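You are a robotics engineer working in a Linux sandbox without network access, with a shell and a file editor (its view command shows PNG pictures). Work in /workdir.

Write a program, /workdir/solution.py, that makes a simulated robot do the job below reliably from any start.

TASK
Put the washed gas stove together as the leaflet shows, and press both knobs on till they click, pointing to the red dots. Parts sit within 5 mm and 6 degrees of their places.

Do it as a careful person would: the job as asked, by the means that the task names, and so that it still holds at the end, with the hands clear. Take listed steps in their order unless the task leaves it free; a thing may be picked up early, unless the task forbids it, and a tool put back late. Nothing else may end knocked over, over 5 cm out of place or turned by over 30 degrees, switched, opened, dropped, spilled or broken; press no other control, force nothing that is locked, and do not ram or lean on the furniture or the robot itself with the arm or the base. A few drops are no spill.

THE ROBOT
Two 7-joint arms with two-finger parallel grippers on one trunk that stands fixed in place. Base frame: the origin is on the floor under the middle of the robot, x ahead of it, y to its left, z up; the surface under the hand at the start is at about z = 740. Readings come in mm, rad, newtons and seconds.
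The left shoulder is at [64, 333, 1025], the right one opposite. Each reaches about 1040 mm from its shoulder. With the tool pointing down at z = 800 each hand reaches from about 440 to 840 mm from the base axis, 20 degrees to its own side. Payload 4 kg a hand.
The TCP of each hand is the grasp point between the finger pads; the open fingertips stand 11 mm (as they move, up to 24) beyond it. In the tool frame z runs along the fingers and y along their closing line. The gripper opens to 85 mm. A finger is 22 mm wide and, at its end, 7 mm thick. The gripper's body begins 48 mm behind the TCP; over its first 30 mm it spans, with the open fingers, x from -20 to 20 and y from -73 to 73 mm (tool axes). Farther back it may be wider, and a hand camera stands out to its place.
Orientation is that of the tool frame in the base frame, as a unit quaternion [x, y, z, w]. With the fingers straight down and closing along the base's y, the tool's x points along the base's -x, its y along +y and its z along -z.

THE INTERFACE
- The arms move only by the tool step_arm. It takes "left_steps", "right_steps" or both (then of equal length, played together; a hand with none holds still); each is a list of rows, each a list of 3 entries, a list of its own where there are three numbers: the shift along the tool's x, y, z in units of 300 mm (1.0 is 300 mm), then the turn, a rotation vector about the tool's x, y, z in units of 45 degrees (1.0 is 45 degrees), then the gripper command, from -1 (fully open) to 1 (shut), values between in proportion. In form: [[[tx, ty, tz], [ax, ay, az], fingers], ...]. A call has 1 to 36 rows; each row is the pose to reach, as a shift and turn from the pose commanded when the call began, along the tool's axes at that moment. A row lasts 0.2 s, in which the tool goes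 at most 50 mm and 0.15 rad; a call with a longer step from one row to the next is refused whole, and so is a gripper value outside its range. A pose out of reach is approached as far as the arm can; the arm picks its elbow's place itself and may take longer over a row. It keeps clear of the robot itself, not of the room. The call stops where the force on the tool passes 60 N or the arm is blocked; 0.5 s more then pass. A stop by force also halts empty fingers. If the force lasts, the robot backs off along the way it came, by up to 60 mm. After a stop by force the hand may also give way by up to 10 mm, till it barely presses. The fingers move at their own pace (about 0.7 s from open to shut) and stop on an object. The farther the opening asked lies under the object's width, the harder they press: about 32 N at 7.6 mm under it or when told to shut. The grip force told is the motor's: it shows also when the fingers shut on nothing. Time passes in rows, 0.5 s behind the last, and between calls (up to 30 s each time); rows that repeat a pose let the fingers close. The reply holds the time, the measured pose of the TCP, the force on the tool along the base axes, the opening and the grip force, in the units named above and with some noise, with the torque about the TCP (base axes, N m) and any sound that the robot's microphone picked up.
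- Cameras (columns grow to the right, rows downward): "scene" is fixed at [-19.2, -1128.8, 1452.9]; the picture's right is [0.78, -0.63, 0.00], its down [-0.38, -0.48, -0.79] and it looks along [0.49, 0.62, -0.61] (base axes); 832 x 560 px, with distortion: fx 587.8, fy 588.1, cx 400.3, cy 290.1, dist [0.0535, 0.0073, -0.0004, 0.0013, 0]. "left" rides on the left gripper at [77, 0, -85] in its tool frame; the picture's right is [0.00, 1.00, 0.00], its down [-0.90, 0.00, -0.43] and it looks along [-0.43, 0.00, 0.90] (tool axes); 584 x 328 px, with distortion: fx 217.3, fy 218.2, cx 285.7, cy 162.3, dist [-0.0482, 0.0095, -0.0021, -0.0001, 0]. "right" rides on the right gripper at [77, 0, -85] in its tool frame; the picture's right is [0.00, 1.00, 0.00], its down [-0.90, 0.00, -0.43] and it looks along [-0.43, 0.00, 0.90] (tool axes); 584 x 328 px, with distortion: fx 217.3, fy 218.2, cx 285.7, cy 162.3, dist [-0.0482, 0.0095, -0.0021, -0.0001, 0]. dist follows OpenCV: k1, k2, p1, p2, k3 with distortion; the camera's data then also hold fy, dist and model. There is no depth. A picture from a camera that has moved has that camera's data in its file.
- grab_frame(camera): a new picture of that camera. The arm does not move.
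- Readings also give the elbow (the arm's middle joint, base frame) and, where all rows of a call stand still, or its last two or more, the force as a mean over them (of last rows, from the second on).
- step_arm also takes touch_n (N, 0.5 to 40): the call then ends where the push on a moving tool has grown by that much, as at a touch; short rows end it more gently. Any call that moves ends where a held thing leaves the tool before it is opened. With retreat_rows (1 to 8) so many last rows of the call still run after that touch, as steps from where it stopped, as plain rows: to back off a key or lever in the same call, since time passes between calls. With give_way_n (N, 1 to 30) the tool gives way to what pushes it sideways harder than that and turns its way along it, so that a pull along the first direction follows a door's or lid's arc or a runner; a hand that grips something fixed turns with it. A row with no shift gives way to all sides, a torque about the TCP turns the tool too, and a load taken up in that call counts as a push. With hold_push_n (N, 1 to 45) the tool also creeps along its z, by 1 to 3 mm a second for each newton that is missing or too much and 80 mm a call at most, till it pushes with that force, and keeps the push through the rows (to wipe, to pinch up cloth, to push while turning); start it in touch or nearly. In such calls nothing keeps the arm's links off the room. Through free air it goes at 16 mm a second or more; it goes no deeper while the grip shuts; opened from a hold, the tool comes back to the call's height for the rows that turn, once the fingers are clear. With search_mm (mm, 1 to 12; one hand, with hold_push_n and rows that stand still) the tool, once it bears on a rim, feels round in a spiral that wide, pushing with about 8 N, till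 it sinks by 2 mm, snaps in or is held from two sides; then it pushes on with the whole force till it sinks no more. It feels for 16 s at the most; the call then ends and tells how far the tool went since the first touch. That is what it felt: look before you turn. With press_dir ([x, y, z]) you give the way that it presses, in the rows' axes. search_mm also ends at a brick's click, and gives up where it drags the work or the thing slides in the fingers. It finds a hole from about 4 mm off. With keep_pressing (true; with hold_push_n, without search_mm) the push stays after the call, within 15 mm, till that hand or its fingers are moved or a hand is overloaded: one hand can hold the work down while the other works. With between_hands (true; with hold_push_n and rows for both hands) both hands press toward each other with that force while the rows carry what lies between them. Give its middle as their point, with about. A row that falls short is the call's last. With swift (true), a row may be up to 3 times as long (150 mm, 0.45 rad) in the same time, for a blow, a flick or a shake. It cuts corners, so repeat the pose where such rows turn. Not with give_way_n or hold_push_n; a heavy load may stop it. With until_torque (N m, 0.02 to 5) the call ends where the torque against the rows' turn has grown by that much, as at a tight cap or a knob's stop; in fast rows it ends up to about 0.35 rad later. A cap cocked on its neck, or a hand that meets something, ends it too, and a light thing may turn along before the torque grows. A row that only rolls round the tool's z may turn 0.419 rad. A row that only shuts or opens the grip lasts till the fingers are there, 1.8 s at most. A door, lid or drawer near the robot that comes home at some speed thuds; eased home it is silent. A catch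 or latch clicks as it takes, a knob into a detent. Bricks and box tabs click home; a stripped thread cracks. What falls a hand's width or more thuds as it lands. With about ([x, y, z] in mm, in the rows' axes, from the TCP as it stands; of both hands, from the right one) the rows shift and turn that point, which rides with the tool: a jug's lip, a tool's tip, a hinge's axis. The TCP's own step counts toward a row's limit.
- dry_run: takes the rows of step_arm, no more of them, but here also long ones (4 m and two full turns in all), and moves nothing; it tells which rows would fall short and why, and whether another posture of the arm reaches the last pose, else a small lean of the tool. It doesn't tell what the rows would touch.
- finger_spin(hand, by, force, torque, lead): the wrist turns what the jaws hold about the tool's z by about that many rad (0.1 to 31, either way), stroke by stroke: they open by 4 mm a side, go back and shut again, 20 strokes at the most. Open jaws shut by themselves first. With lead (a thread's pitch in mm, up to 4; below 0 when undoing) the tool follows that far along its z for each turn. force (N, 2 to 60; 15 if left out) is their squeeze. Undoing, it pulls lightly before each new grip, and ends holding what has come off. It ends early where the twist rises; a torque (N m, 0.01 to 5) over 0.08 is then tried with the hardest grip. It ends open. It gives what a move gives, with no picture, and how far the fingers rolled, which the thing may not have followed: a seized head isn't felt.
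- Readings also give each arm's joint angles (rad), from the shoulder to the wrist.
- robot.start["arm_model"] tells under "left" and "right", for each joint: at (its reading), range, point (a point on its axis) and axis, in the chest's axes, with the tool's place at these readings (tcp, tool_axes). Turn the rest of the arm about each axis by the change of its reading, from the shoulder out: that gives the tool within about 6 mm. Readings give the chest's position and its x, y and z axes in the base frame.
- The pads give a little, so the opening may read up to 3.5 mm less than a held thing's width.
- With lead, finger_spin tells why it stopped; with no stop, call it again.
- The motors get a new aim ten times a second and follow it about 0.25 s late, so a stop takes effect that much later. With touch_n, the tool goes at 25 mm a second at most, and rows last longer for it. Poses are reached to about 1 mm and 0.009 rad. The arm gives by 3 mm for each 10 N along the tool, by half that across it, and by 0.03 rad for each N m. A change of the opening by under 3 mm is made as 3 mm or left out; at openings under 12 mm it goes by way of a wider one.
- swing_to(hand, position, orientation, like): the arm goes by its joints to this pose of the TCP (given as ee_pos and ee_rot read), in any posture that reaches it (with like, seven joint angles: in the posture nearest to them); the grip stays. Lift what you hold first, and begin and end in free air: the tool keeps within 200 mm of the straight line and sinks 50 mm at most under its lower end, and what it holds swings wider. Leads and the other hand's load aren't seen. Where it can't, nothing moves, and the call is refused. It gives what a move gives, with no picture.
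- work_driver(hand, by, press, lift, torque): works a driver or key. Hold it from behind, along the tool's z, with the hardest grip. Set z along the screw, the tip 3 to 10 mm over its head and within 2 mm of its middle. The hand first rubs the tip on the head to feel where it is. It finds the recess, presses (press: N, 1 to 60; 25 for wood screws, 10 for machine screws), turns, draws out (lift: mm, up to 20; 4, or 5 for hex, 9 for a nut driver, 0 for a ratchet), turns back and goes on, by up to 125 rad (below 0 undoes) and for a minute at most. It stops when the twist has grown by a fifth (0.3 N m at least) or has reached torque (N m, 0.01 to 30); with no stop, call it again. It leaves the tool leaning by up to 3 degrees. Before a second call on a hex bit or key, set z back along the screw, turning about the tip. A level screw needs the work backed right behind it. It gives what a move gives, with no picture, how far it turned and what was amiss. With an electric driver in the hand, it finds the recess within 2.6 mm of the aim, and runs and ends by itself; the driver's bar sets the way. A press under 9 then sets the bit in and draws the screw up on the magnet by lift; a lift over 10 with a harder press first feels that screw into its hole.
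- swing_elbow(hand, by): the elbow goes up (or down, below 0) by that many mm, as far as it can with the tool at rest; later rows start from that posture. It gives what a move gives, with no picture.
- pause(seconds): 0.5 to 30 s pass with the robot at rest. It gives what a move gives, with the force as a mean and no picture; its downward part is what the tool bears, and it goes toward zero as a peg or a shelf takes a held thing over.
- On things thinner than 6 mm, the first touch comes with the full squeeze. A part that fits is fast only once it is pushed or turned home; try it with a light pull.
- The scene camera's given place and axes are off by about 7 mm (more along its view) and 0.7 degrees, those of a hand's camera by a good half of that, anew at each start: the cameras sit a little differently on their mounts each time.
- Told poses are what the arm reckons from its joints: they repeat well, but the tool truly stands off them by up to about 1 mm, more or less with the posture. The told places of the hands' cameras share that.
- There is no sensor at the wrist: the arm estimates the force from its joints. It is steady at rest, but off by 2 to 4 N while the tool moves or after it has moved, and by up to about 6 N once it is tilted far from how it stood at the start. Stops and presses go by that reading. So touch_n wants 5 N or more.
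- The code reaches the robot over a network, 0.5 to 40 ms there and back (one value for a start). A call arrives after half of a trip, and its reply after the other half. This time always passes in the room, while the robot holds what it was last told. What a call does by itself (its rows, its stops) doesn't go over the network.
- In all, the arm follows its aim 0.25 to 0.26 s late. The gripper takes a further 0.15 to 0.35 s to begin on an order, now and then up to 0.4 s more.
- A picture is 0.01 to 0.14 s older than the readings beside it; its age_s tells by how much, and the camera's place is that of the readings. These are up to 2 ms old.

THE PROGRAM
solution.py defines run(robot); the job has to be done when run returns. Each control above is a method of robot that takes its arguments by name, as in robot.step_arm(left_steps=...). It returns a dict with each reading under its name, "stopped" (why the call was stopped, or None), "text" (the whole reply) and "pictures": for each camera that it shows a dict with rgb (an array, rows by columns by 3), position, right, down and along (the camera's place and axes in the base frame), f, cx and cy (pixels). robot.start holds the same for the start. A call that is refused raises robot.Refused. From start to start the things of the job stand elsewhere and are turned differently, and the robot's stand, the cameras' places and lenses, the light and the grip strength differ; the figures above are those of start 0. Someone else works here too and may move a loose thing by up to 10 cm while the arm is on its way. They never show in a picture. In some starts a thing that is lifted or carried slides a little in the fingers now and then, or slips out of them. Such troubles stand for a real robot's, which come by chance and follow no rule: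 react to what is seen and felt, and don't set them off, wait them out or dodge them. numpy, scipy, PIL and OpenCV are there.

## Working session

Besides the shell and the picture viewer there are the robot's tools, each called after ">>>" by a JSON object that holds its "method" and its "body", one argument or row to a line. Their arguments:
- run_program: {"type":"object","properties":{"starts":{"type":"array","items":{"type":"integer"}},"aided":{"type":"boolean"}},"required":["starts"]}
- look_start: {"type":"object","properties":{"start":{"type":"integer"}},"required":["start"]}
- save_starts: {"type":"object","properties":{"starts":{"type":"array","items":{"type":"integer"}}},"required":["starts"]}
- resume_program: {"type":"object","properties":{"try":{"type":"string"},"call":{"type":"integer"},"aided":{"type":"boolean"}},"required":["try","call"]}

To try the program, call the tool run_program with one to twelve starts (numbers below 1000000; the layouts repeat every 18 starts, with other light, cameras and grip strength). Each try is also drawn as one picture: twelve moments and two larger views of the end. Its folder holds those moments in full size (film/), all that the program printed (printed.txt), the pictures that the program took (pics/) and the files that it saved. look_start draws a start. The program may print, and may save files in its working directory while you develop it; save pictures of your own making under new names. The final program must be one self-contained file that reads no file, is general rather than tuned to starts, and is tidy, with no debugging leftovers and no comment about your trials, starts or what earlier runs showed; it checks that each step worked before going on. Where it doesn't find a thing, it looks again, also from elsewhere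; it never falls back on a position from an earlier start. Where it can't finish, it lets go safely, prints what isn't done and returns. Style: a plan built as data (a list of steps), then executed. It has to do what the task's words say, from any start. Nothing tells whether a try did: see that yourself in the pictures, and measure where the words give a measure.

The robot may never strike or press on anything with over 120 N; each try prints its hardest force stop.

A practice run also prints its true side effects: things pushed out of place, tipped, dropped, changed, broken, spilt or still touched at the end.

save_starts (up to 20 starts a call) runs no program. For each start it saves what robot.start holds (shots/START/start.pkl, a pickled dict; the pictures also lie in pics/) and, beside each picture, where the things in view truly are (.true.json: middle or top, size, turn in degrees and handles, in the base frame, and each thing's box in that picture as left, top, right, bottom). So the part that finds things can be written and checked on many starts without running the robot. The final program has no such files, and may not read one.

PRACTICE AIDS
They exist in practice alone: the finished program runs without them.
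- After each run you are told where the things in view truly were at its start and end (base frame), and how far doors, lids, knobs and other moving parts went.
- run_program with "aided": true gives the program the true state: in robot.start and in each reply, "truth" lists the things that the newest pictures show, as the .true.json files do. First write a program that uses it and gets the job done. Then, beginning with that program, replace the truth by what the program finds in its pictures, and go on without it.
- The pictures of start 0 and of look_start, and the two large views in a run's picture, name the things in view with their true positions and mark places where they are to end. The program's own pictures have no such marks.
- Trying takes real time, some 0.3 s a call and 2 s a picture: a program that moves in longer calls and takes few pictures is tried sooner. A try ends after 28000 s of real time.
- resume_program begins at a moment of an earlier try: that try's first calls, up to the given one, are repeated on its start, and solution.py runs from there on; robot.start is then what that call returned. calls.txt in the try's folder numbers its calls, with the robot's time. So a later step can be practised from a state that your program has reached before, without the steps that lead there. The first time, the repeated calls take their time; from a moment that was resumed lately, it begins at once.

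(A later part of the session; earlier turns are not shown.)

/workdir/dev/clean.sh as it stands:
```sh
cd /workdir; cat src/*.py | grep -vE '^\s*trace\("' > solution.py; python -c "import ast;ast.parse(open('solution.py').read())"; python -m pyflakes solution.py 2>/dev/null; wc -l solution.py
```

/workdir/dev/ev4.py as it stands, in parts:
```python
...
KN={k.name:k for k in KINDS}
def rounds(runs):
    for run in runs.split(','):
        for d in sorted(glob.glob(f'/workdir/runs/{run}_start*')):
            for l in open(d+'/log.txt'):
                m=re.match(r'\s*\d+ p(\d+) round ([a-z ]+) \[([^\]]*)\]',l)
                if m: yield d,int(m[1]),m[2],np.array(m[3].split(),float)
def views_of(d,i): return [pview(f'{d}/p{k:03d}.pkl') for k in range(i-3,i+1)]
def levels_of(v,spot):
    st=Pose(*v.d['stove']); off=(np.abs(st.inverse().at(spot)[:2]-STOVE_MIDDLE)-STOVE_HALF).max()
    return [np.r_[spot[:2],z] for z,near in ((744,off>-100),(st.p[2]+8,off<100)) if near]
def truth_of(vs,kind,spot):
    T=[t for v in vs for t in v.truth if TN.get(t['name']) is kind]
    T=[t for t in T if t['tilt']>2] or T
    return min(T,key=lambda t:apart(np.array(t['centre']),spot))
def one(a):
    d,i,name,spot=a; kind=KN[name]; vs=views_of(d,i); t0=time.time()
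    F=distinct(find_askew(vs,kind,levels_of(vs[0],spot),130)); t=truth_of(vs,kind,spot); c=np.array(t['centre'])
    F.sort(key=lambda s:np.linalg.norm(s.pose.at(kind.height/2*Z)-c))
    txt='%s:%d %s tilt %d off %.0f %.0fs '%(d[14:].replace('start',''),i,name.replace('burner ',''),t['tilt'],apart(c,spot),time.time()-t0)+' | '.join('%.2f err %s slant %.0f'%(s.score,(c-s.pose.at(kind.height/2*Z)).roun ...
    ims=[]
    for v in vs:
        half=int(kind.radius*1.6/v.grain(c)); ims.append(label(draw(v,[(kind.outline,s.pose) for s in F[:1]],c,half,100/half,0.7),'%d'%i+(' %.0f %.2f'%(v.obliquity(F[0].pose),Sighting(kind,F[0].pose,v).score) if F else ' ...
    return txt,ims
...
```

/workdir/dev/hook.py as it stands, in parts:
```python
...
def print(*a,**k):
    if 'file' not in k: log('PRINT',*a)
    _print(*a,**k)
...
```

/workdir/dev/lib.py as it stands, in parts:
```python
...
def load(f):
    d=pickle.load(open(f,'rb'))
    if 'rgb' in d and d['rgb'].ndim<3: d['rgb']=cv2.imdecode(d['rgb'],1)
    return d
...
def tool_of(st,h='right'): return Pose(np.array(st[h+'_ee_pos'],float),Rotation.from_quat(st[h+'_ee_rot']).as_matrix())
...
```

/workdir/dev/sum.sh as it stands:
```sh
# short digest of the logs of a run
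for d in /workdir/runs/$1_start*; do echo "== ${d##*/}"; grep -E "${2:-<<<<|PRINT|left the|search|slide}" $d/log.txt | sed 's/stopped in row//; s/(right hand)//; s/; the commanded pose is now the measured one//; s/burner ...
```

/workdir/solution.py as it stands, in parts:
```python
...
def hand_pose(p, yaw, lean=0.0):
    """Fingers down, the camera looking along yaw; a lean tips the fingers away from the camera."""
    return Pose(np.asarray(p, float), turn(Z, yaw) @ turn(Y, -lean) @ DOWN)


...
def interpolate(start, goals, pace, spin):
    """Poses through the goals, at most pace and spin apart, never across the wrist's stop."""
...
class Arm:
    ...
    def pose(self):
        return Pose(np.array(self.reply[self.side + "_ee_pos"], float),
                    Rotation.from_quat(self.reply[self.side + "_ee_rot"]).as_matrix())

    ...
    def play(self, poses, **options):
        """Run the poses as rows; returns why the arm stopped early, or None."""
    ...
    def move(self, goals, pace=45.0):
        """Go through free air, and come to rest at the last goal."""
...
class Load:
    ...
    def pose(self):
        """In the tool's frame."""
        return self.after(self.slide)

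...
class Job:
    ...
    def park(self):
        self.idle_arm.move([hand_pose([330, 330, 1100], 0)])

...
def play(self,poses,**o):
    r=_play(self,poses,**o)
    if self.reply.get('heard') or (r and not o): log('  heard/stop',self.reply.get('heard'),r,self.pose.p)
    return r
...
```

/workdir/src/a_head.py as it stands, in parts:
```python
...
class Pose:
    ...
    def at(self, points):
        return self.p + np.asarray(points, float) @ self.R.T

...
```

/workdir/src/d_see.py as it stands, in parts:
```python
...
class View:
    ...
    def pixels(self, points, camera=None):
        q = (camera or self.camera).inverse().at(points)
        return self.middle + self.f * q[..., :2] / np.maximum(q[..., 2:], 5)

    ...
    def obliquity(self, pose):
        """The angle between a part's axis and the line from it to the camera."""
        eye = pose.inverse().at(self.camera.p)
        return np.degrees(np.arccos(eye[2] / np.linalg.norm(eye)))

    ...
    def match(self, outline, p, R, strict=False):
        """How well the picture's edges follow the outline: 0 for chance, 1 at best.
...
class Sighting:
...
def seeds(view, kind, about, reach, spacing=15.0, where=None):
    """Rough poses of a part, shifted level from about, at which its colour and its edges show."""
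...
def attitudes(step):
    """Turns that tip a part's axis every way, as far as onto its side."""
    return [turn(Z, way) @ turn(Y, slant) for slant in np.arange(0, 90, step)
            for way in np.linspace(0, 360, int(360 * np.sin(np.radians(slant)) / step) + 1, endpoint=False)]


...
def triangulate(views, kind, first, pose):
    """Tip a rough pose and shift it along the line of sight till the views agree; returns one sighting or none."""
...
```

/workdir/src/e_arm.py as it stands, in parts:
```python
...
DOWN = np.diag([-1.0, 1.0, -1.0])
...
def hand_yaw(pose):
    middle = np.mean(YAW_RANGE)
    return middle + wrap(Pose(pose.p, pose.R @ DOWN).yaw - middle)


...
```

>>> {"method": "run_program", "body": {
  "starts": [2,6,10],
  "aided": true
}}

```text
start 2: the program ran to its end; ended at 5722 s after 1567 calls; force stops 1, the hardest at 74 N; side effects: stove grate0 on the floor; stove grate1 on the floor; picture: runs/022_start2/film.png
truly, at the start (base frame, mm): gas stove middle [450.0, -350.0, 784.0], turned -90.0 degrees; drip tray middle [332.0, -748.0, 750.0], turned -28.0 degrees; large burner head middle [466.0, -858.0, 757.0], turned -28.0 degrees; large brass burner cap middle [359.0, -881.0, 754.0], turned -28.0 degrees; pan support middle [513.0, -707.0, 770.0], turned -28.0 degrees; drip tray middle [386.0, 0.0, 750.0], turned -47.0 degrees; small burner head middle [486.0, 141.0, 757.0], turned -47.0 degrees; small brass burner cap middle [376.0, 135.0, 754.0], turned -47.0 degrees; pan support middle [572.0, 8.0, 770.0], turned -47.0 degrees; stove knob middle [568.0, -831.0, 756.0], turned -48.0 degrees; stove knob middle [591.0, 143.0, 756.0], turned -117.0 degrees; light blue tray middle [488.0, 56.0, 745.0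], turned -92.0 degrees; blue glass cloth middle [381.0, 327.0, 760.0], its own corners [[422.0, 266.0, 753.0], [350.0, 303.0, 741.0], [343.0, 368.0, 741.0], [437.0, 340.0, 757.0]], 21% lying open; leaflet middle [722.0, -354.0, 873.0], turned -86.0 degrees; red dishcloth middle [529.0, 338.0, 757.0], its own corners [[539.0, 346.0, 741.0], [503.0, 308.0, 741.0], [513.0, 406.0, 755.0], [588.0, 378.0, 741.0]], 21% lying open
truly, at the end (base frame, mm): gas stove middle [439.0, -253.0, 784.0], turned -96.0 degrees; drip tray middle [450.0, -371.0, 821.0], turned -34.0 degrees; large burner head middle [500.0, -671.0, 757.0], turned 24.0 degrees; pan support middle [138.0, -364.0, 26.0], turned 163.0 degrees; drip tray middle [440.0, -86.0, 746.0], turned -82.0 degrees; small burner head middle [494.0, -275.0, 828.0], turned -102.0 degrees; small brass burner cap middle [370.0, 219.0, 754.0], turned -66.0 degrees; pan support middle [34.0, -313.0, 77.0], turned -75.0 degrees; stove knob middle [406.0, -516.0, 752.0], turned -81.0 degrees; stove knob middle [590.0, 187.0, 756.0], turned -119.0 degrees; blue glass cloth middle [381.0, 327.0, 760.0], its own corners [[422.0, 266.0, 753.0], [350.0, 303.0, 741.0], [343.0, 368.0, 741.0], [437.0, 340.0, 757.0]], 21% lying open; leaflet middle [725.0, -356.0, 873.0], turned -86.0 degrees; red dishcloth middle [529.0, 338.0, 757.0], its own corners [[539.0, 346.0, 741.0], [503.0, 308.0, 741.0], [513.0, 406.0, 755.0], [588.0, 378.0, 741.0]], 21% lying open; blue tray middle [445.0, -775.0, 745.0], turned -72.0 degrees; light blue tray middle [485.0, 108.0, 745.0], turned -94.0 degrees

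fit the knob on the left: row 1 steps farther than a row can; nothing moved
SKIPPED fit the knob on the left
fit the knob on the right: dropped
fit the knob on the right: there is no way to take the knob
fit the knob on the right: there is no way to take the knob
fit the knob on the right: there is no way to take the knob
SKIPPED fit the knob on the right
check the large burner cap on the left: the large burner cap is not to be seen
check the large burner cap on the left: the large burner cap is not to be seen
check the large burner cap on the left: the large burner cap is not to be seen
check the large burner cap on the left: the large burner cap is not to be seen
SKIPPED check the large burner cap on the left
check the small burner cap on the right: row 1 steps farther than a row can; nothing moved
check the small burner cap on the right: row 1 steps farther than a row can; nothing moved
check the small burner cap on the right: row 1 steps farther than a row can; nothing moved
check the small burner cap on the right: row 1 steps farther than a row can; nothing moved
SKIPPED check the small burner cap on the right
check the pan support on the left: the pan support is not to be seen
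check the pan support on the left: the fingers met something beside the pan support
check the pan support on the left: the seat of the pan support is not where it was
check the pan support on the left: the arm fell short of its goal
SKIPPED check the pan support on the left
check the pan support on the right: the pan support is not to be seen
check the pan support on the right: the pan support is not to be seen
check the pan support on the right: the pan support is not to be seen
check the pan support on the right: the pan support is not to be seen
SKIPPED check the pan support on the right
check the knob on the left: row 1 steps farther than a row can; nothing moved
check the knob on the left: row 1 steps farther than a row can; nothing moved
check the knob on the left: row 1 steps farther than a row can; nothing moved
check the knob on the left: row 1 steps farther than a row can; nothing moved
SKIPPED check the knob on the left
check the knob on the right: row 1 steps farther than a row can; nothing moved
check the knob on the right: row 1 steps farther than a row can; nothing moved
check the knob on the right: row 1 steps farther than a row can; nothing moved
check the knob on the right: row 1 steps farther than a row can; nothing moved
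SKIPPED check the knob on the right

start 6: the program ran to its end; ended at 1071 s after 531 calls; force stops 0; side effects: none; picture: runs/022_start6/film.png
truly, at the start (base frame, mm): gas stove middle [400.0, -350.0, 784.0], turned -90.0 degrees; drip tray middle [368.0, -686.0, 750.0], turned -52.0 degrees; large burner head middle [446.0, -840.0, 757.0], turned -52.0 degrees; large brass burner cap middle [337.0, -818.0, 754.0], turned -52.0 degrees; pan support middle [550.0, -722.0, 770.0], turned -52.0 degrees; drip tray middle [452.0, -19.0, 750.0], turned -38.0 degrees; small burner head middle [530.0, 136.0, 757.0], turned -38.0 degrees; small brass burner cap middle [421.0, 113.0, 754.0], turned -38.0 degrees; pan support middle [634.0, 17.0, 770.0], turned -38.0 degrees; stove knob middle [549.0, -857.0, 756.0], turned -72.0 degrees; stove knob middle [633.0, 153.0, 756.0], turned -108.0 degrees; light blue tray middle [544.0, 52.0, 745.0], turned -83.0 degrees; leaflet middle [678.0, -357.0, 873.0], turned -94.0 degrees; blue glass cloth middle [331.0, 327.0, 760.0], its own corners [[372.0, 265.0, 753.0], [300.0, 303.0, 741.0], [293.0, 368.0, 741.0], [387.0, 340.0, 757.0]], 21% lying open; blue tray middle [460.0, -757.0, 745.0], turned -97.0 degrees
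truly, at the end (base frame, mm): gas stove middle [400.0, -350.0, 784.0], turned -90.0 degrees; drip tray middle [424.0, -465.0, 821.0], turned -47.0 degrees; large burner head middle [424.0, -216.0, 830.0], turned -57.0 degrees; large brass burner cap middle [424.0, -217.0, 847.0], turned -47.0 degrees; pan support middle [424.0, -465.0, 841.0], turned -45.0 degrees; drip tray middle [425.0, -216.0, 821.0], turned -37.0 degrees; small burner head middle [424.0, -466.0, 830.0], turned -11.0 degrees; small brass burner cap middle [424.0, -467.0, 847.0], turned -35.0 degrees; pan support middle [425.0, -216.0, 841.0], turned -44.0 degrees; stove knob middle [302.0, -386.0, 829.0], turned -90.0 degrees; stove knob middle [302.0, -296.0, 829.0], turned -89.0 degrees; blue glass cloth middle [331.0, 327.0, 760.0], its own corners [[372.0, 265.0, 753.0], [300.0, 303.0, 741.0], [293.0, 368.0, 741.0], [387.0, 340.0, 757.0]], 21% lying open; red dishcloth middle [479.0, 338.0, 757.0], its own corners [[489.0, 346.0, 741.0], [453.0, 308.0, 741.0], [463.0, 406.0, 755.0], [538.0, 378.0, 741.0]], 21% lying open; leaflet middle [678.0, -357.0, 873.0], turned -94.0 degrees; blue tray middle [460.0, -757.0, 745.0], turned -96.0 degrees
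fit the drip tray on the left: the fingers met something beside the drip tray
fit the large burner head on the left: dropped
fit the small burner head on the right: dropped
fit the large burner cap on the left: dropped
fit the small burner cap on the right: dropped
fit the pan support on the left: dropped
fit the pan support on the right: dropped
fit the knob on the left: dropped
fit the knob on the right: dropped

start 10: the program ran to its end; ended at 1090 s after 537 calls; force stops 0; side effects: none; picture: runs/022_start10/film.png
truly, at the start (base frame, mm): gas stove middle [450.0, -400.0, 784.0], turned -90.0 degrees; drip tray middle [396.0, -772.0, 750.0], turned -39.0 degrees; large burner head middle [506.0, -906.0, 757.0], turned -39.0 degrees; large brass burner cap middle [396.0, -908.0, 754.0], turned -39.0 degrees; pan support middle [582.0, -767.0, 770.0], turned -39.0 degrees; drip tray middle [465.0, -53.0, 750.0], turned -44.0 degrees; small burner head middle [556.0, 94.0, 757.0], turned -44.0 degrees; small brass burner cap middle [447.0, 81.0, 754.0], turned -44.0 degrees; pan support middle [649.0, -34.0, 770.0], turned -44.0 degrees; stove knob middle [611.0, -899.0, 756.0], turned -59.0 degrees; stove knob middle [661.0, 101.0, 756.0], turned -114.0 degrees; light blue tray middle [563.0, 9.0, 745.0], turned -89.0 degrees; blue tray middle [502.0, -821.0, 745.0], turned -84.0 degrees; leaflet middle [740.0, -401.0, 873.0], turned -93.0 degrees
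truly, at the end (base frame, mm): gas stove middle [450.0, -400.0, 784.0], turned -90.0 degrees; drip tray middle [475.0, -515.0, 821.0], turned -39.0 degrees; large burner head middle [474.0, -266.0, 830.0], turned -27.0 degrees; large brass burner cap middle [473.0, -267.0, 847.0], turned 18.0 degrees; pan support middle [476.0, -515.0, 841.0], turned -44.0 degrees; drip tray middle [476.0, -266.0, 821.0], turned -44.0 degrees; small burner head middle [475.0, -516.0, 830.0], turned -61.0 degrees; small brass burner cap middle [475.0, -517.0, 847.0], turned 132.0 degrees; pan support middle [477.0, -267.0, 841.0], turned -44.0 degrees; stove knob middle [352.0, -436.0, 829.0], turned -90.0 degrees; stove knob middle [352.0, -346.0, 829.0], turned -90.0 degrees; blue glass cloth middle [381.0, 277.0, 760.0], its own corners [[422.0, 216.0, 753.0], [351.0, 253.0, 741.0], [343.0, 318.0, 741.0], [437.0, 290.0, 757.0]], 21% lying open; leaflet middle [740.0, -401.0, 873.0], turned -93.0 degrees; red dishcloth middle [529.0, 288.0, 757.0], its own corners [[539.0, 296.0, 741.0], [503.0, 258.0, 741.0], [513.0, 356.0, 755.0], [588.0, 328.0, 741.0]], 21% lying open; blue tray middle [502.0, -821.0, 745.0], turned -84.0 degrees
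fit the large burner head on the left: dropped
fit the small burner head on the right: dropped
fit the large burner cap on the left: dropped
fit the small burner cap on the right: dropped
fit the pan support on the left: dropped
fit the pan support on the right: dropped
fit the knob on the left: dropped
fit the knob on the right: dropped
```

```bash
cd /workdir && sh dev/sum.sh 022 'PRINT|round|search' 170 | sed 's/array//g' | grep -v ': dropped'
```

```text
== 022_start10
 158 p030 round large head [ 517.8 -252.9 814.4] [('0.73', ([ 512.2, -248.5, 831. ]), 1)] [([512.0, -248.0, 831.0], 0)]
 255 p043 round small head [ 510.4 -482.1 814.4] [('0.69', ([ 516.4, -512.3, 835.7]), 53)] [([517.0, -512.0, 834.0], 51)]
 383 p060 round large cap [ 528.3 -250.1 814.4] [('0.91', ([ 547.8, -229.5, 831.6]), 17)] [([548.0, -229.0, 831.0], 20)]
 501 p077 round small cap [454.1 22.8 743.9] [('0.91', ([ 479. , -106.3, 753.5]), 5)] [([478.0, -106.0, 754.0], 2)]
 616 p095 round pan support [ 564.2 -126.8 743.9] [('0.76', ([ 572.9, -143. , 810.1]), 34)] [([582.0, -767.0, 770.0], 0), ([573.0, -143.0, 810.0], 34)]
 754 p112 round pan support [ 579.3 -764.5 743.9] [('0.78', ([ 582.4, -763.1, 769.5]), 0)] [([583.0, -763.0, 770.0], 0), ([477.0, -267.0, 841.0], 0)]
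 881 p129 round knob [ 375.2 -346.2 814.4] [('0.91', ([ 374.3, -349.8, 826.9]), 2)] [([611.0, -899.0, 756.0], 0), ([375.0, -350.0, 827.0], 0)]
 1011 p146 round knob [ 375.7 -436.3 814.4] [('0.91', ([ 351.5, -346.3, 829.8]), 2), ('0.90', ([ 375. , -438.7, 827. ]), 1), ('0.61', ([ 486.4, -323.4, 821
== 022_start2
 152 p030 round large head [ 493.5 -531.1 814.5] [] [([497.0, -663.0, 763.0], 167)]
 247 p040 round large head [ 450.1 -225.9 814.5] [] [([497.0, -663.0, 763.0], 167)]
 295 p044 round large head [476. 29. 744.] [] [([497.0, -663.0, 763.0], 167)]
 344 p048 round large head [ 449.4 -455.9 814.5] [] [([497.0, -663.0, 763.0], 167)]
 393 p052 round large head [ 473.5 -711. 744. ] [] [([497.0, -663.0, 763.0], 167)]
 393 p052 PRINT fit the large head on the left: the large burner head is not to be seen
 442 p056 round large head [ 493.5 -531.1 814.5] [] [([497.0, -663.0, 763.0], 167)]
 535 p066 round large head [ 450.1 -225.9 814.5] [] [([497.0, -663.0, 763.0], 167)]
 584 p070 round large head [476. 29. 744.] [] [([497.0, -663.0, 763.0], 167)]
 633 p074 round large head [ 449.4 -455.9 814.5] [] [([497.0, -663.0, 763.0], 167)]
 682 p078 round large head [ 473.5 -711. 744. ] [] [([497.0, -663.0, 763.0], 167)]
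 682 p078 PRINT fit the large head on the left: the large burner head is not to be seen
 730 p082 round large head [ 493.5 -531.1 814.5] [] [([497.0, -663.0, 763.0], 167)]
 820 p092 round large head [ 450.1 -225.9 814.5] [] [([497.0, -663.0, 763.0], 167)]
 869 p096 round large head [476. 29. 744.] [] [([497.0, -663.0, 763.0], 167)]
 918 p100 round large head [ 449.4 -455.9 814.5] [] [([497.0, -663.0, 763.0], 167)]
 967 p104 round large head [ 473.5 -711. 744. ] [] [([497.0, -663.0, 763.0], 167)]
 967 p104 PRINT fit the large head on the left: the large burner head is not to be seen
 967 p104 PRINT SKIPPED fit the large head on the left
 1016 p108 round small head [ 496.6 -663. 744. ] [] [([486.0, 141.0, 757.0], 0)]
 1096 p116 round small head [ 471.9 -417.8 814.5] [] [([474.0, -387.0, 831.0], 51)]
 1169 p122 PRINT fit the small head on the right: the small burner head is no longer where it was
 1188 p126 round small head [ 496.5 -662.8 744. ] [] [([474.0, -387.0, 831.0], 51)]
 1274 p132 PRINT fit the small head on the right: the fingers missed the small burner head
 1292 p136 round small head [ 496.4 -662.5 743.9] [] [([474.0, -387.0, 831.0], 51)]
 1376 p142 PRINT fit the small head on the right: the fingers missed the small burner head
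 1376 p142 PRINT SKIPPED fit the small head on the right
 1394 p146 round large cap [ 357.5 -880.5 743.5] [('0.92', ([ 358. , -880.9, 753.5]), 5)] [([359.0, -881.0, 754.0], 0)]
 1474 p156 round large cap [ 469.9 -365.1 814.5] [('0.86', ([ 442.6, -371.5, 825. ]), 3)] [([442.0, -372.0, 825.0], 0)]
 1504 p160 PRINT fit the large cap on the left: the seat of the large burner cap is not where it was
 1534 p165 round large cap [385.7 -0.3 743.5] [('0.91', ([386. , -2.1, 753.7]), 2)] [([386.0, -2.0, 754.0], 0)]
 1566 p169 PRINT fit the large cap on the left: the seat of the large burner cap is not where it was
 1596 p174 round large cap [386.6 0.8 743.7] [('0.87', ([385.7, -0.4, 754. ]), 3)] [([385.0, 0.0, 754.0], 0)]
 1628 p178 PRINT fit the large cap on the left: the seat of the large burner cap is not where it was
 1628 p178 PRINT SKIPPED fit the large cap on the left
 1647 p181 PRINT fit the small cap on the right: row 1 steps farther than a row can; nothing moved
 1666 p184 PRINT fit the small cap on the right: row 1 steps farther than a row can; nothing moved
 1684 p187 PRINT fit the small cap on the right: row 1 steps farther than a row can; nothing moved
 1702 p190 PRINT fit the small cap on the right: row 1 steps farther than a row can; nothing moved
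 1702 p190 PRINT SKIPPED fit the small cap on the right
 1720 p194 round pan support [571.7 8.2 743.1] [('0.78', ([571.5, 8.2, 770.1]), 0)] [([513.0, -707.0, 770.0], 0), ([572.0, 8.0, 770.0], 0)]
 1788 p200 round pan support [571.4 8.1 744. ] [('0.78', ([573.9, 10.5, 770.1]), 0)] [([513.0, -707.0, 770.0], 0), ([574.0, 11.0, 770.0], 0)]
 1893 p209 PRINT fit the pan support on the left: the pan support does not show on its seat
 1910 p213 round pan support [ 469.4 -219.6 809. ] [] [([513.0, -707.0, 770.0], 0), ([478.0, -211.0, 851.0], 8)]
 1984 p219 PRINT fit the pan support on the left: the seat of the pan support is not where it was
 2018 p224 round pan support [385.1 -2.4 763.3] [('0.65', ([387.1, -2.7, 787. ]), 5), ('0.64', ([369. , 105.1, 773.5]), 3)] [([387.0, -3.0, 787.0], 5), ([369.0,
 2121 p232 PRINT fit the pan support on the left: the seat of the pan support is not where it was
 2121 p232 PRINT SKIPPED fit the pan support on the left
 2143 p236 round pan support [367.5 105.3 747.5] [('0.72', ([368.6, 105.2, 773.5]), 3)] [([475.0, -204.0, 850.0], 8), ([369.0, 105.0, 774.0], 3)]
 2196 p238 PRINT fit the pan support on the right: the arm was stopped: 22 : the arm was blocked
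 2229 p243 round pan support [389.4 -7.1 765.7] [] [([448.0, -138.0, 841.0], 0), ([414.0, -12.0, 807.0], 37)]
 2330 p253 round pan support [ 449.4 -455.9 814.5] [] [([448.0, -138.0, 841.0], 0), ([414.0, -12.0, 807.0], 37)]
 2379 p257 round pan support [ 473.5 -711. 744. ] [] [([448.0, -138.0, 841.0], 0), ([414.0, -12.0, 807.0], 37)]
 2428 p261 round pan support [ 450.1 -225.9 814.5] [('0.73', ([ 448.5, -138.6, 841.2]), 0)] [([448.0, -138.0, 841.0], 0), ([414.0, -12.0, 807.0], 37)]
 2481 p265 PRINT fit the pan support on the right: the seat of the pan support is not where it was
 2516 p270 round pan support [ 331.5 -747.3 744.2] [('0.64', ([ 331.2, -747.5, 770.2]), 0), ('0.60', ([ 291.7, -652.7, 774.2]), 6)] [([332.0, -748.0, 770.0], 0)
 2572 p272 PRINT fit the pan support on the right: the arm fell short of its goal
 2576 p272 PRINT fit the pan support on the right: the arm was stopped: 20 : the force on the tool passed its limit at 74 N (the readings are from after the stop)
 2576 p272 PRINT SKIPPED fit the pan support on the right
 2593 p275 PRINT fit the knob on the left: row 1 steps farther than a row can; nothing moved
 2611 p278 PRINT fit the knob on the left: row 1 steps farther than a row can; nothing moved
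 2629 p281 PRINT fit the knob on the left: row 1 steps farther than a row can; nothing moved
 2647 p284 PRINT fit the knob on the left: row 1 steps farther than a row can; nothing moved
 2647 p284 PRINT SKIPPED fit the knob on the left
 2666 p288 round knob [ 567.2 -830.7 743.5] [('0.91', ([ 567. , -830.8, 756.4]), 1)] [([568.0, -831.0, 756.0], 0), ([592.0, 188.0, 756.0], 0)]
 2764 p298 round knob [ 403.6 -501.1 814.5] [('0.91', ([ 405.2, -515.8, 752.2]), 2)] [([406.0, -516.0, 752.0], 0), ([592.0, 188.0, 756.0], 0)]
 2764 p298 PRINT fit the knob on the right: there is no way to take the knob
 2813 p302 round knob [ 405.7 -516. 740.2] [('0.73', ([ 403.2, -518.7, 750.6]), 36)] [([406.0, -516.0, 752.0], 0), ([592.0, 188.0, 756.0], 0)]
 2813 p302 PRINT fit the knob on the right: there is no way to take the knob
 2862 p306 round knob [ 408.1 -513.7 740.8] [('0.88', ([ 405.6, -515.6, 752.1]), 4)] [([406.0, -516.0, 752.0], 0), ([592.0, 188.0, 756.0], 0)]
 2862 p306 PRINT fit the knob on the right: there is no way to take the knob
 2862 p306 PRINT SKIPPED fit the knob on the right
 2970 p316 round large cap [ 450.1 -225.9 814.5] [] [([662.0, -157.0, 753.0], 180)]
 3008 p320 round large cap [476. 29. 744.] [] [([662.0, -157.0, 753.0], 180)]
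 3045 p324 round large cap [ 449.4 -455.9 814.5] [] [([662.0, -157.0, 753.0], 180)]
 3085 p328 round large cap [ 473.5 -711. 744. ] [] [([662.0, -157.0, 753.0], 180)]
 3085 p328 PRINT check the large cap on the left: the large burner cap is not to be seen
 3180 p338 round large cap [ 450.1 -225.9 814.5] [] [([662.0, -157.0, 753.0], 180)]
 3213 p342 round large cap [476. 29. 744.] [] [([662.0, -157.0, 753.0], 180)]
 3250 p346 round large cap [ 449.4 -455.9 814.5] [] [([662.0, -157.0, 753.0], 180)]
 3286 p350 round large cap [ 473.5 -711. 744. ] [] [([662.0, -157.0, 753.0], 180)]
 3286 p350 PRINT check the large cap on the left: the large burner cap is not to be seen
 3380 p360 round large cap [ 450.1 -225.9 814.5] [] [([662.0, -157.0, 753.0], 180)]
 3415 p364 round large cap [476. 29. 744.] [] [([662.0, -157.0, 753.0], 180)]
 3448 p368 round large cap [ 449.4 -455.9 814.5] [] [([662.0, -157.0, 753.0], 180)]
 3489 p372 round large cap [ 473.5 -711. 744. ] [] [([662.0, -157.0, 753.0], 180)]
 3489 p372 PRINT check the large cap on the left: the large burner cap is not to be seen
 3580 p382 round large cap [ 450.1 -225.9 814.5] [] [([662.0, -157.0, 753.0], 180)]
 3614 p386 round large cap [476. 29. 744.] [] [([662.0, -157.0, 753.0], 180)]
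 3652 p390 round large cap [ 449.4 -455.9 814.5] [] [([662.0, -157.0, 753.0], 180)]
 3688 p394 round large cap [ 473.5 -711. 744. ] [] [([662.0, -157.0, 753.0], 180)]
 3688 p394 PRINT check the large cap on the left: the large burner cap is not to be seen
 3688 p394 PRINT SKIPPED check the large cap on the left
 3724 p397 PRINT check the small cap on the right: row 1 steps farther than a row can; nothing moved
 3730 p397 PRINT check the small cap on the right: row 1 steps farther than a row can; nothing moved
 3731 p397 PRINT check the small cap on the right: row 1 steps farther than a row can; nothing moved
 3732 p397 PRINT check the small cap on the right: row 1 steps farther than a row can; nothing moved
 3732 p397 PRINT SKIPPED check the small cap on the right
 3748 p401 round pan support [ 292.6 -655.5 748.4] [] [([395.0, 62.0, 806.0], 36), ([302.0, 75.0, 775.0], 166)]
 3856 p411 round pan support [ 450.1 -225.9 814.5] [] [([395.0, 62.0, 806.0], 36), ([302.0, 75.0, 775.0], 166)]
 3906 p415 round pan support [476. 29. 744.] [] [([395.0, 62.0, 806.0], 36), ([302.0, 75.0, 775.0], 166)]
 3955 p419 round pan support [ 449.4 -455.9 814.5] [] [([395.0, 62.0, 806.0], 36), ([302.0, 75.0, 775.0], 166)]
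 4004 p423 round pan support [ 473.5 -711. 744. ] [] [([395.0, 62.0, 806.0], 36), ([302.0, 75.0, 775.0], 166)]
 4004 p423 PRINT check the pan support on the left: the pan support is not to be seen
 4053 p427 round pan support [ 292.6 -655.5 748.4] [] [([395.0, 62.0, 806.0], 36), ([302.0, 75.0, 775.0], 166)]
 4157 p437 round pan support [ 450.1 -225.9 814.5] [] [([395.0, 62.0, 806.0], 36), ([302.0, 75.0, 775.0], 166)]
 4206 p441 round pan support [476. 29. 744.] [('0.66', ([395.1, 62.6, 806.7]), 37)] [([395.0, 62.0, 806.0], 36), ([302.0, 75.0, 775.0], 166)]
 4250 p442 PRINT check the pan support on the left: the fingers met something beside the pan support
 4267 p446 round pan support [397.4 47.2 785.9] [('0.71', ([382. , 68.9, 811.5]), 45)] [([382.0, 69.0, 811.0], 45), ([291.0, 77.0, 762.0], 163)]
 4359 p454 round pan support [386.7 2. 774.3] [('0.64', ([381.8, 26.4, 812.9]), 38)] [([382.0, 26.0, 813.0], 37), ([287.0, 21.0, 764.0], 142)]
 4414 p458 PRINT check the pan support on the left: the seat of the pan support is not where it was
 4421 p458 PRINT check the pan support on the left: the arm fell short of its goal
 4421 p458 PRINT SKIPPED check the pan support on the left
 4438 p462 round pan support [ 292.6 -655.5 748.4] [] [([138.0, -364.0, 26.0], 0), ([37.0, -311.0, 78.0], 101)]
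 4533 p472 round pan support [ 449.4 -455.9 814.5] [] [([138.0, -364.0, 26.0], 0), ([36.0, -311.0, 78.0], 101)]
 4582 p476 round pan support [ 473.5 -711. 744. ] [] [([138.0, -364.0, 26.0], 0), ([36.0, -311.0, 78.0], 101)]
 4626 p480 round pan support [ 450.1 -225.9 814.5] [] [([138.0, -364.0, 26.0], 0), ([36.0, -311.0, 78.0], 101)]
 4676 p484 round pan support [476. 29. 744.] [] [([138.0, -364.0, 26.0], 0), ([36.0, -311.0, 78.0], 101)]
 4676 p484 PRINT check the pan support on the right: the pan support is not to be seen
 4724 p488 round pan support [ 292.6 -655.5 748.4] [] [([138.0, -364.0, 26.0], 0), ([36.0, -311.0, 78.0], 101)]
 4821 p498 round pan support [ 449.4 -455.9 814.5] [] [([138.0, -364.0, 26.0], 0), ([36.0, -312.0, 78.0], 101)]
 4870 p502 round pan support [ 473.5 -711. 744. ] [] [([138.0, -364.0, 26.0], 0), ([36.0, -312.0, 78.0], 101)]
 4918 p506 round pan support [ 450.1 -225.9 814.5] [] [([138.0, -364.0, 26.0], 0), ([36.0, -312.0, 78.0], 101)]
 4967 p510 round pan support [476. 29. 744.] [] [([138.0, -364.0, 26.0], 0), ([35.0, -312.0, 78.0], 101)]
 4967 p510 PRINT check the pan support on the right: the pan support is not to be seen
 5013 p514 round pan support [ 292.6 -655.5 748.4] [] [([138.0, -364.0, 26.0], 0), ([35.0, -312.0, 78.0], 101)]
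 5109 p524 round pan support [ 449.4 -455.9 814.5] [] [([138.0, -364.0, 26.0], 0), ([35.0, -312.0, 78.0], 101)]
 5158 p528 round pan support [ 473.5 -711. 744. ] [] [([138.0, -364.0, 26.0], 0), ([35.0, -312.0, 78.0], 101)]
 5204 p532 round pan support [ 450.1 -225.9 814.5] [] [([138.0, -364.0, 26.0], 0), ([35.0, -312.0, 78.0], 101)]
 5253 p536 round pan support [476. 29. 744.] [] [([138.0, -364.0, 26.0], 0), ([35.0, -312.0, 78.0], 101)]
 5253 p536 PRINT check the pan support on the right: the pan support is not to be seen
 5302 p540 round pan support [ 292.6 -655.5 748.4] [] [([138.0, -364.0, 26.0], 0), ([35.0, -312.0, 78.0], 101)]
 5399 p550 round pan support [ 449.4 -455.9 814.5] [] [([138.0, -364.0, 26.0], 0), ([34.0, -312.0, 78.0], 101)]
 5448 p554 round pan support [ 473.5 -711. 744. ] [] [([138.0, -364.0, 26.0], 0), ([34.0, -312.0, 77.0], 101)]
 5497 p558 round pan support [ 450.1 -225.9 814.5] [] [([138.0, -364.0, 26.0], 0), ([34.0, -312.0, 77.0], 101)]
 5546 p562 round pan support [476. 29. 744.] [] [([138.0, -364.0, 26.0], 0), ([34.0, -312.0, 77.0], 101)]
 5546 p562 PRINT check the pan support on the right: the pan support is not to be seen
 5546 p562 PRINT SKIPPED check the pan support on the right
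 5594 p565 PRINT check the knob on the left: row 1 steps farther than a row can; nothing moved
 5612 p568 PRINT check the knob on the left: row 1 steps farther than a row can; nothing moved
 5630 p571 PRINT check the knob on the left: row 1 steps farther than a row can; nothing moved
 5647 p574 PRINT check the knob on the left: row 1 steps farther than a row can; nothing moved
 5647 p574 PRINT SKIPPED check the knob on the left
 5665 p577 PRINT check the knob on the right: row 1 steps farther than a row can; nothing moved
 5682 p580 PRINT check the knob on the right: row 1 steps farther than a row can; nothing moved
 5700 p583 PRINT check the knob on the right: row 1 steps farther than a row can; nothing moved
 5718 p586 PRINT check the knob on the right: row 1 steps farther than a row can; nothing moved
 5718 p586 PRINT SKIPPED check the knob on the right
== 022_start6
 55 p011 PRINT fit the drip tray on the left: the fingers met something beside the drip tray
 168 p032 round large head [ 469.9 -202.3 814.8] [('0.77', ([ 466.5, -205.1, 837. ]), 20)] [([466.0, -205.0, 836.0], 20)]
 297 p049 round small head [ 461.2 -431.9 814.8] [('0.78', ([ 452.8, -440.2, 831.5]), 1)] [([453.0, -440.0, 831.0], 0)]
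 393 p062 round large cap [ 344.6 -790.1 744.3] [('0.90', ([ 349.5, -853.4, 753.1]), 7)] [([349.0, -854.0, 754.0], 1)]
 516 p079 round small cap [ 464.8 -424.4 814.8] [('0.71', ([ 461.1, -441.2, 831.8]), 9)] [([461.0, -442.0, 833.0], 22)]
 633 p096 round pan support [633.8 18.1 744.3] [('0.83', ([629. , 21.3, 770.4]), 0)] [([550.0, -722.0, 770.0], 0), ([629.0, 21.0, 770.0], 0)]
 737 p109 round pan support [ 444.3 -669.7 744.3] [('0.75', ([ 499.6, -667.5, 774.7]), 4)] [([500.0, -668.0, 775.0], 4), ([425.0, -216.0, 841.0], 0)]
 862 p126 round knob [ 326.6 -296.7 814.8] [('0.92', ([ 336.5, -276.9, 827.2]), 1)] [([549.0, -857.0, 756.0], 0), ([336.0, -277.0, 827.0], 0)]
 994 p144 round knob [ 338.8 -466.8 814.8] [('0.82', ([ 341.3, -495. , 827.3]), 1)] [([341.0, -495.0, 827.0], 0), ([302.0, -296.0, 829.0], 0)]
```

```bash
cd /workdir && awk '$1>=2121 && $1<=2200' runs/022_start2/log.txt | cut -c1-220 | sed 's/array//g'; python - <<'E'
exec(open('dev/lib.py').read())
for i in list(range(176,186))+list(range(230,241)):
    d=load(f'runs/022_start2/p{i:03d}.pkl'); s=d['state']; T=tool_of(s); st=[t['centre'] for t in d['truth'] if t['name']=='gas stove']
    print(i,s['t'],d['by'][1],T.p.round(),round(hand_yaw(T)),round(Pose(T.p,T.R@DOWN).slant),np.array(s['right_joint angles']).round(1),np.array(s['right_elbow']).round(),st)
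E
```

```text
 2121 p232  load pan support gap 3.6 err [ 0.1 -0.1 -0.5] tilt 0 est 0 dyaw -0  
 2121 p232  aim 0.00 []
 2121 p232 PRINT fit the pan support on the left: the seat of the pan support is not where it was
 2121 p232 PRINT SKIPPED fit the pan support on the left
 2143 p236 round pan support [367.5 105.3 747.5] [('0.72', ([368.6, 105.2, 773.5]), 3)] [([475.0, -204.0, 850.0], 8), ([369.0, 105.0, 774.0], 3)]
 2143 p236 grasp pan support (([402.9, 142.8, 804.2]), 49, 3)
 2176 p237  size pan support 0.73 [367.3 105.4 747.4] slant 3.0 true-est [ 0.3 -0.3  0.6] tilt 3
 2182 p238  load pan support gap 4.0 err [-0.6 -0.   0.6] tilt 3 est 3 dyaw 1  
 2196 p238   heard/stop None stopped in row 22 (right hand): the arm was blocked; the commanded pose is now the measured one [ 477.1 -338.3  918.9]
 2196 p238 PRINT fit the pan support on the right: the arm was stopped: stopped in row 22 (right hand): the arm was blocked; the commanded pose is now the measured one
176 1620.2 fit [384.   0. 767.] 15 0 [ 1.5  1.3  1.5  1.8 -1.3  1.5 -2.6] [  82.   80. 1118.] [[450.0, -350.0, 784.0]]
177 1626.5 place [ 530. -202.  881.] 15 0 [ 1.   1.1  1.6  1.6 -1.1  1.5 -2.2] [ 275.  -15. 1203.] [[450.0, -350.0, 784.0]]
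178 1628.0 place [ 531. -201.  882.] 15 0 [ 1.   1.1  1.6  1.6 -1.1  1.5 -2.2] [ 275.  -15. 1203.] [[450.0, -350.0, 784.0]]
179 1636.3 look_round [393. 166. 882.] 240 12 [ 1.3  1.1  0.9  0.8 -0.7  1.7  0.4] [ 183.   23. 1219.] [[450.0, -350.0, 784.0]]
180 1639.8 look_round [409. 124. 881.] 160 12 [ 1.3  1.   1.   1.2 -0.9  1.5 -0.6] [ 179.    5. 1251.] [[450.0, -350.0, 784.0]]
181 1643.3 look_round [371. 101. 880.] 80 12 [ 1.6  0.9  1.4  1.7 -1.2  1.3 -1.7] [  58.   15. 1266.] [[450.0, -350.0, 784.0]]
182 1655.2 look_round [394. 165. 880.] 240 12 [ 1.3  1.2  1.3  0.8 -1.   1.8  0.5] [ 163.   51. 1171.] [[450.0, -350.0, 784.0]]
183 1658.9 look_round [408. 124. 881.] 160 12 [ 1.3  1.2  1.4  1.2 -1.2  1.7 -0.5] [ 159.   44. 1190.] [[450.0, -350.0, 784.0]]
184 1662.4 look_round [372. 102. 881.] 80 12 [ 1.6  1.2  1.6  1.7 -1.4  1.6 -1.7] [  47.   60. 1184.] [[450.0, -350.0, 784.0]]
185 1673.6 look_round [393. 166. 881.] 240 12 [ 1.3  1.2  1.3  0.8 -1.   1.8  0.5] [ 161.   52. 1171.] [[450.0, -350.0, 784.0]]
230 2102.9 fit [ 368. -712.  802.] 45 0 [-0.2  1.1  1.3  1.7 -1.1  1.2 -0.6] [ 422. -419. 1219.] [[450.0, -350.0, 784.0]]
231 2117.8 place [ 511. -181.  907.] 45 1 [ 1.1  1.1  1.6  1.6 -1.1  1.6 -1.8] [ 247.   -7. 1220.] [[450.0, -350.0, 784.0]]
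232 2120.8 place [ 511. -180.  893.] 45 0 [ 1.1  1.1  1.6  1.7 -1.1  1.6 -1.8] [ 249.   -3. 1211.] [[450.0, -350.0, 784.0]]
233 2130.0 look_round [385. 135. 884.] 240 12 [ 1.3  1.   0.9  1.  -0.7  1.6  0.5] [ 157.   20. 1237.] [[450.0, -350.0, 784.0]]
234 2133.5 look_round [400.  93. 884.] 160 12 [ 1.3  1.   1.2  1.3 -1.   1.6 -0.5] [ 159.   10. 1252.] [[450.0, -350.0, 784.0]]
235 2137.1 look_round [362.  72. 884.] 80 12 [ 1.6  1.   1.5  1.8 -1.2  1.3 -1.6] [  43.   22. 1255.] [[450.0, -350.0, 784.0]]
236 2142.7 look_round [336. 102. 884.] 7 12 [ 1.7  1.6  2.2  1.7 -1.5  2.  -3.1] [  10.   88. 1012.] [[450.0, -350.0, 784.0]]
237 2175.6 pick [406. 143. 869.] 49 3 [ 1.5  1.3  1.6  1.2 -1.3  1.8 -2.5] [ 119.   70. 1141.] [[450.0, -350.0, 784.0]]
238 2182.4 fit [402. 143. 803.] 50 3 [ 1.5  1.4  1.6  1.3 -1.4  1.7 -2.5] [ 110.   80. 1105.] [[450.0, -350.0, 784.0]]
239 2202.1 recover [424.  29. 827.] 45 0 [ 1.5  1.3  1.6  1.6 -1.3  1.6 -2.2] [ 113.   72. 1139.] [[443.0, -318.0, 784.0]]
240 2218.6 look_round [407.  22. 902.] 240 12 [ 1.3  0.9  1.1  1.3 -0.7  1.5  0.8] [ 145.   -4. 1277.] [[443.0, -318.0, 784.0]]
```

```bash
cd /workdir && cat src/*.py | grep -vE '^\s*trace\("' > solution.py && cat >> solution.py <<'E'

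def run(robot):
    job=Job(robot); job.park(); a=job.arm
    a.move([hand_pose([500,-400,1000],0)])
    a.play(interpolate(a.pose,[hand_pose([950,-400,1000],0)],45,7)); print(a.pose.p, a.reply['stopped'], '|', a.reply['text'][:260])
    a.play(interpolate(a.pose,[hand_pose([500,-400,1000],0)],45,7)+[hand_pose([500,-400,1000],0)]*2); print(a.pose.p, a.reply['stopped'])
E
```

```text
(no output)
```

>>> {"method": "run_program", "body": {
  "starts": [0],
  "aided": true
}}

```text
start 0: the program ran to its end; ended at 11 s after 4 calls; force stops 0; side effects: none; picture: runs/023_start0/film.png
truly, at the start (base frame, mm): gas stove middle [450.0, -350.0, 784.0], turned -90.0 degrees; drip tray middle [383.0, -742.0, 750.0], turned -32.0 degrees; large burner head middle [509.0, -861.0, 757.0], turned -32.0 degrees; large brass burner cap middle [400.0, -877.0, 754.0], turned -32.0 degrees; pan support middle [567.0, -714.0, 770.0], turned -32.0 degrees; drip tray middle [419.0, 16.0, 750.0], turned -46.0 degrees; small burner head middle [517.0, 159.0, 757.0], turned -46.0 degrees; small brass burner cap middle [407.0, 152.0, 754.0], turned -46.0 degrees; pan support middle [605.0, 28.0, 770.0], turned -46.0 degrees; stove knob middle [612.0, -842.0, 756.0], turned -52.0 degrees; stove knob middle [623.0, 162.0, 756.0], turned -116.0 degrees; blue tray middle [494.0, -777.0, 745.0], turned -77.0 degrees; light blue tray middle [521.0, 74.0, 745.0], turned -91.0 degrees
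truly, at the end (base frame, mm): gas stove middle [450.0, -350.0, 784.0], turned -90.0 degrees; drip tray middle [383.0, -742.0, 750.0], turned -32.0 degrees; large burner head middle [509.0, -861.0, 757.0], turned -32.0 degrees; large brass burner cap middle [400.0, -877.0, 754.0], turned -32.0 degrees; pan support middle [567.0, -714.0, 770.0], turned -32.0 degrees; drip tray middle [419.0, 16.0, 750.0], turned -46.0 degrees; small burner head middle [517.0, 159.0, 757.0], turned -46.0 degrees; small brass burner cap middle [407.0, 152.0, 754.0], turned -46.0 degrees; pan support middle [605.0, 28.0, 770.0], turned -46.0 degrees; stove knob middle [612.0, -842.0, 756.0], turned -52.0 degrees; stove knob middle [623.0, 162.0, 756.0], turned -116.0 degrees; leaflet middle [730.0, -366.0, 873.0], turned -87.0 degrees; blue glass cloth middle [381.0, 327.0, 760.0], its own corners [[422.0, 266.0, 753.0], [350.0, 303.0, 741.0], [343.0, 368.0, 741.0], [437.0, 340.0, 757.0]], 21% lying open; red dishcloth middle [529.0, 338.0, 757.0], its own corners [[539.0, 346.0, 741.0], [503.0, 308.0, 741.0], [513.0, 406.0, 755.0], [588.0, 378.0, 741.0]], 21% lying open
[ 734.5 -400.1  999.6] None | t: 8.1
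left_ee_pos: [330.5, 330.3, 1100.5]
left_ee_rot: [-0.001, 1.0, 0.0, 0.0]
left_force: [0.5, 0.2, 1.4]
left_torque: [-0.07, -0.05, -0.06]
left_finger_gap: 85.3
left_grasp_force: 0.0
left_joint angles: [0.56, -0.131, 0.489, 1.791, 0.061, 1.466, 3.06]
left_
[ 499.9 -399.6 1000.3] None
```

```bash
cd /workdir && sh dev/clean.sh && sed -i 's/levels_of(vs\[0\],spot),130/levels_of(vs[0],spot),150/' dev/ev4.py && OMP_NUM_THREADS=1 python dev/ev4.py 022 2:116 6:79 2:213 10:146
```

```text
1230 solution.py
022_10:146 knob tilt 0 off 2 62s 0.91 err [-0.   0.7 -0. ] slant 1 | 0.90 err [ 23.7 -91.6  -2.7] slant 3
022_2:116 small head tilt 51 off 31 132s 
022_2:213 pan support tilt 8 off 12 51s 
022_6:79 small cap tilt 22 off 18 30s 0.75 err [ 0.1 -0.7 -1.2] slant 18
```

View /workdir/pics/a.png

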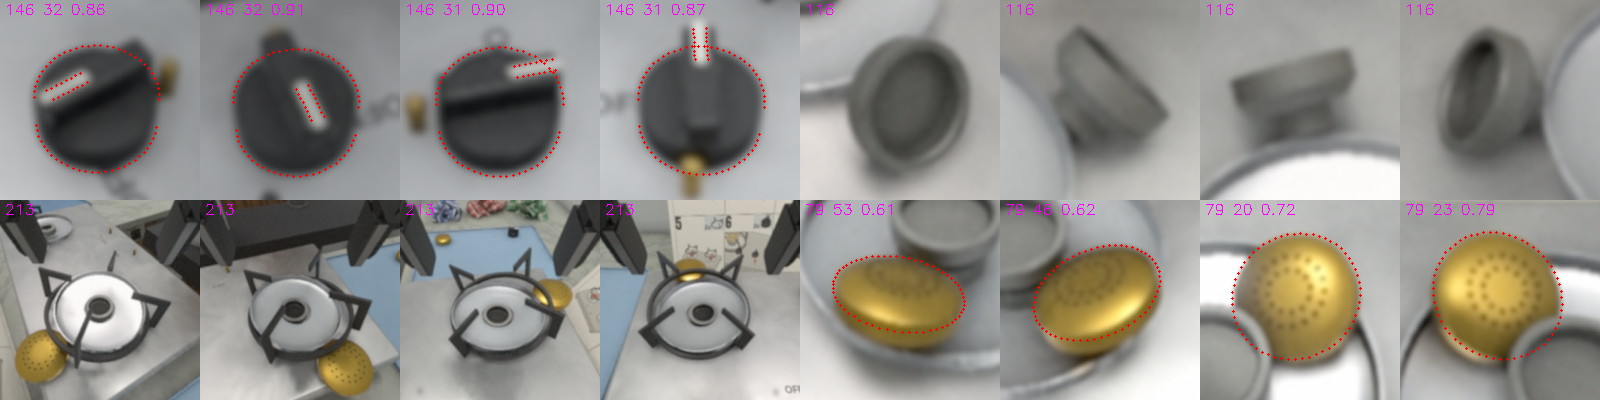

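```bash
cd /workdir && cat > dev/dbg.py <<'E'
exec(open('/workdir/dev/ev4.py').read().split("if __name__")[0])
def dbg(a):
    d,i,name,spot=a; kind=KN[name]; vs=views_of(d,i); t=truth_of(vs,kind,spot); c=np.array(t['centre']); out=[]
    for n,view in enumerate(vs):
        abouts=[Pose(s+kind.radius*np.hypot(*R[:2,2])*Z,R) for s in levels_of(view,spot) for R in attitudes(14)]
        poses=[p for about in abouts if view.obliquity(about)<60 for p in seeds(view,kind,about,150)]
        poses.sort(key=lambda p:-view.match(kind.body,p.p,p.R))
        for _ in range(3):
            p=poses[0]; m=p.at(kind.height/2*Z); px=np.linalg.norm(view.pixels(m)-view.pixels(c))
            s='v%d seed %.2f px %.0f dz %.0f slant %.0f obl %s'%(n,view.match(kind.body,p.p,p.R),px,m[2]-c[2],p.slant,[round(v.obliquity(p)) for v in vs])
            if px<25:
                LAST.clear(); triangulate(vs,kind,view,p)
                if LAST: q=LAST[0]; s+=' -> err %s slant %.0f sc %s'%((c-q.at(kind.height/2*Z)).round(),q.slant,[round(float(Sighting(kind,q,v).score),2) for v in vs])
            out.append(s); pixel=view.pixels(p.p); poses=[q for q in poses if np.linalg.norm(view.pixels(q.p)-pixel)>10]
    return '\n'.join(out)
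LAST=[]; _ref=refine
def refine(views,*a):
    r=_ref(views,*a); LAST[:]=[r]; return r
A=[a for a in rounds(sys.argv[1]) if '%s:%d'%(a[0].split('start')[1],a[1]) in sys.argv[2:]]
for r in Pool(2).map(dbg,A,1): print(r,'\n')
E
OMP_NUM_THREADS=1 python dev/dbg.py 022 2:116 2:213
```

```text
v0 seed 0.88 px 54 dz 5 slant 0 obl [37, 30, 28, 36]
v0 seed 0.87 px 65 dz 16 slant 84 obl [39, 73, 110, 86]
v0 seed 0.81 px 58 dz 14 slant 28 obl [24, 18, 51, 60]
v1 seed 0.87 px 78 dz 5 slant 0 obl [40, 28, 24, 39]
v1 seed 0.81 px 74 dz 18 slant 70 obl [70, 37, 73, 109]
v1 seed 0.81 px 83 dz 14 slant 28 obl [19, 23, 51, 53]
v2 seed 0.77 px 76 dz 5 slant 0 obl [43, 32, 21, 37]
v2 seed 0.75 px 71 dz 14 slant 28 obl [52, 18, 29, 63]
v2 seed 0.73 px 69 dz 10 slant 14 obl [30, 53, 50, 35]
v3 seed 0.88 px 73 dz 5 slant 0 obl [41, 35, 24, 32]
v3 seed 0.84 px 75 dz 18 slant 70 obl [76, 102, 74, 31]
v3 seed 0.79 px 79 dz 14 slant 28 obl [31, 51, 49, 24] 

v0 seed 0.53 px 4 dz -2 slant 0 obl [32, 33, 37, 37] -> err [-5. -1. -2.] slant 3 sc [0.25, 0.24, 0.31, 0.35]
v0 seed 0.44 px 78 dz 56 slant 70 obl [54, 111, 125, 84]
v0 seed 0.36 px 110 dz 32 slant 28 obl [49, 32, 19, 40]
v1 seed 0.49 px 5 dz -2 slant 0 obl [31, 33, 38, 37] -> err [-2. -2. -1.] slant 5 sc [0.21, 0.37, 0.44, 0.42]
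v1 seed 0.45 px 85 dz 16 slant 14 obl [62, 64, 46, 1]
v1 seed 0.38 px 68 dz 56 slant 70 obl [58, 51, 107, 127]
v2 seed 0.67 px 8 dz -2 slant 0 obl [30, 32, 39, 38] -> err [-9. -7. -1.] slant 5 sc [0.12, 0.09, 0.23, 0.28]
v2 seed 0.55 px 244 dz 44 slant 42 obl [100, 106, 87, 52]
v2 seed 0.49 px 258 dz 44 slant 42 obl [99, 106, 87, 52]
v3 seed 0.55 px 11 dz -2 slant 0 obl [30, 30, 38, 39] -> err [-10.  -4.  -4.] slant 6 sc [0.13, 0.17, 0.24, 0.29]
v3 seed 0.39 px 78 dz 16 slant 14 obl [21, 32, 58, 54]
v3 seed 0.38 px 20 dz 16 slant 14 obl [52, 39, 23, 36] -> err [ 2. 13.  0.] slant 14 sc [0.09, 0.08, 0.25, 0.28] 
```

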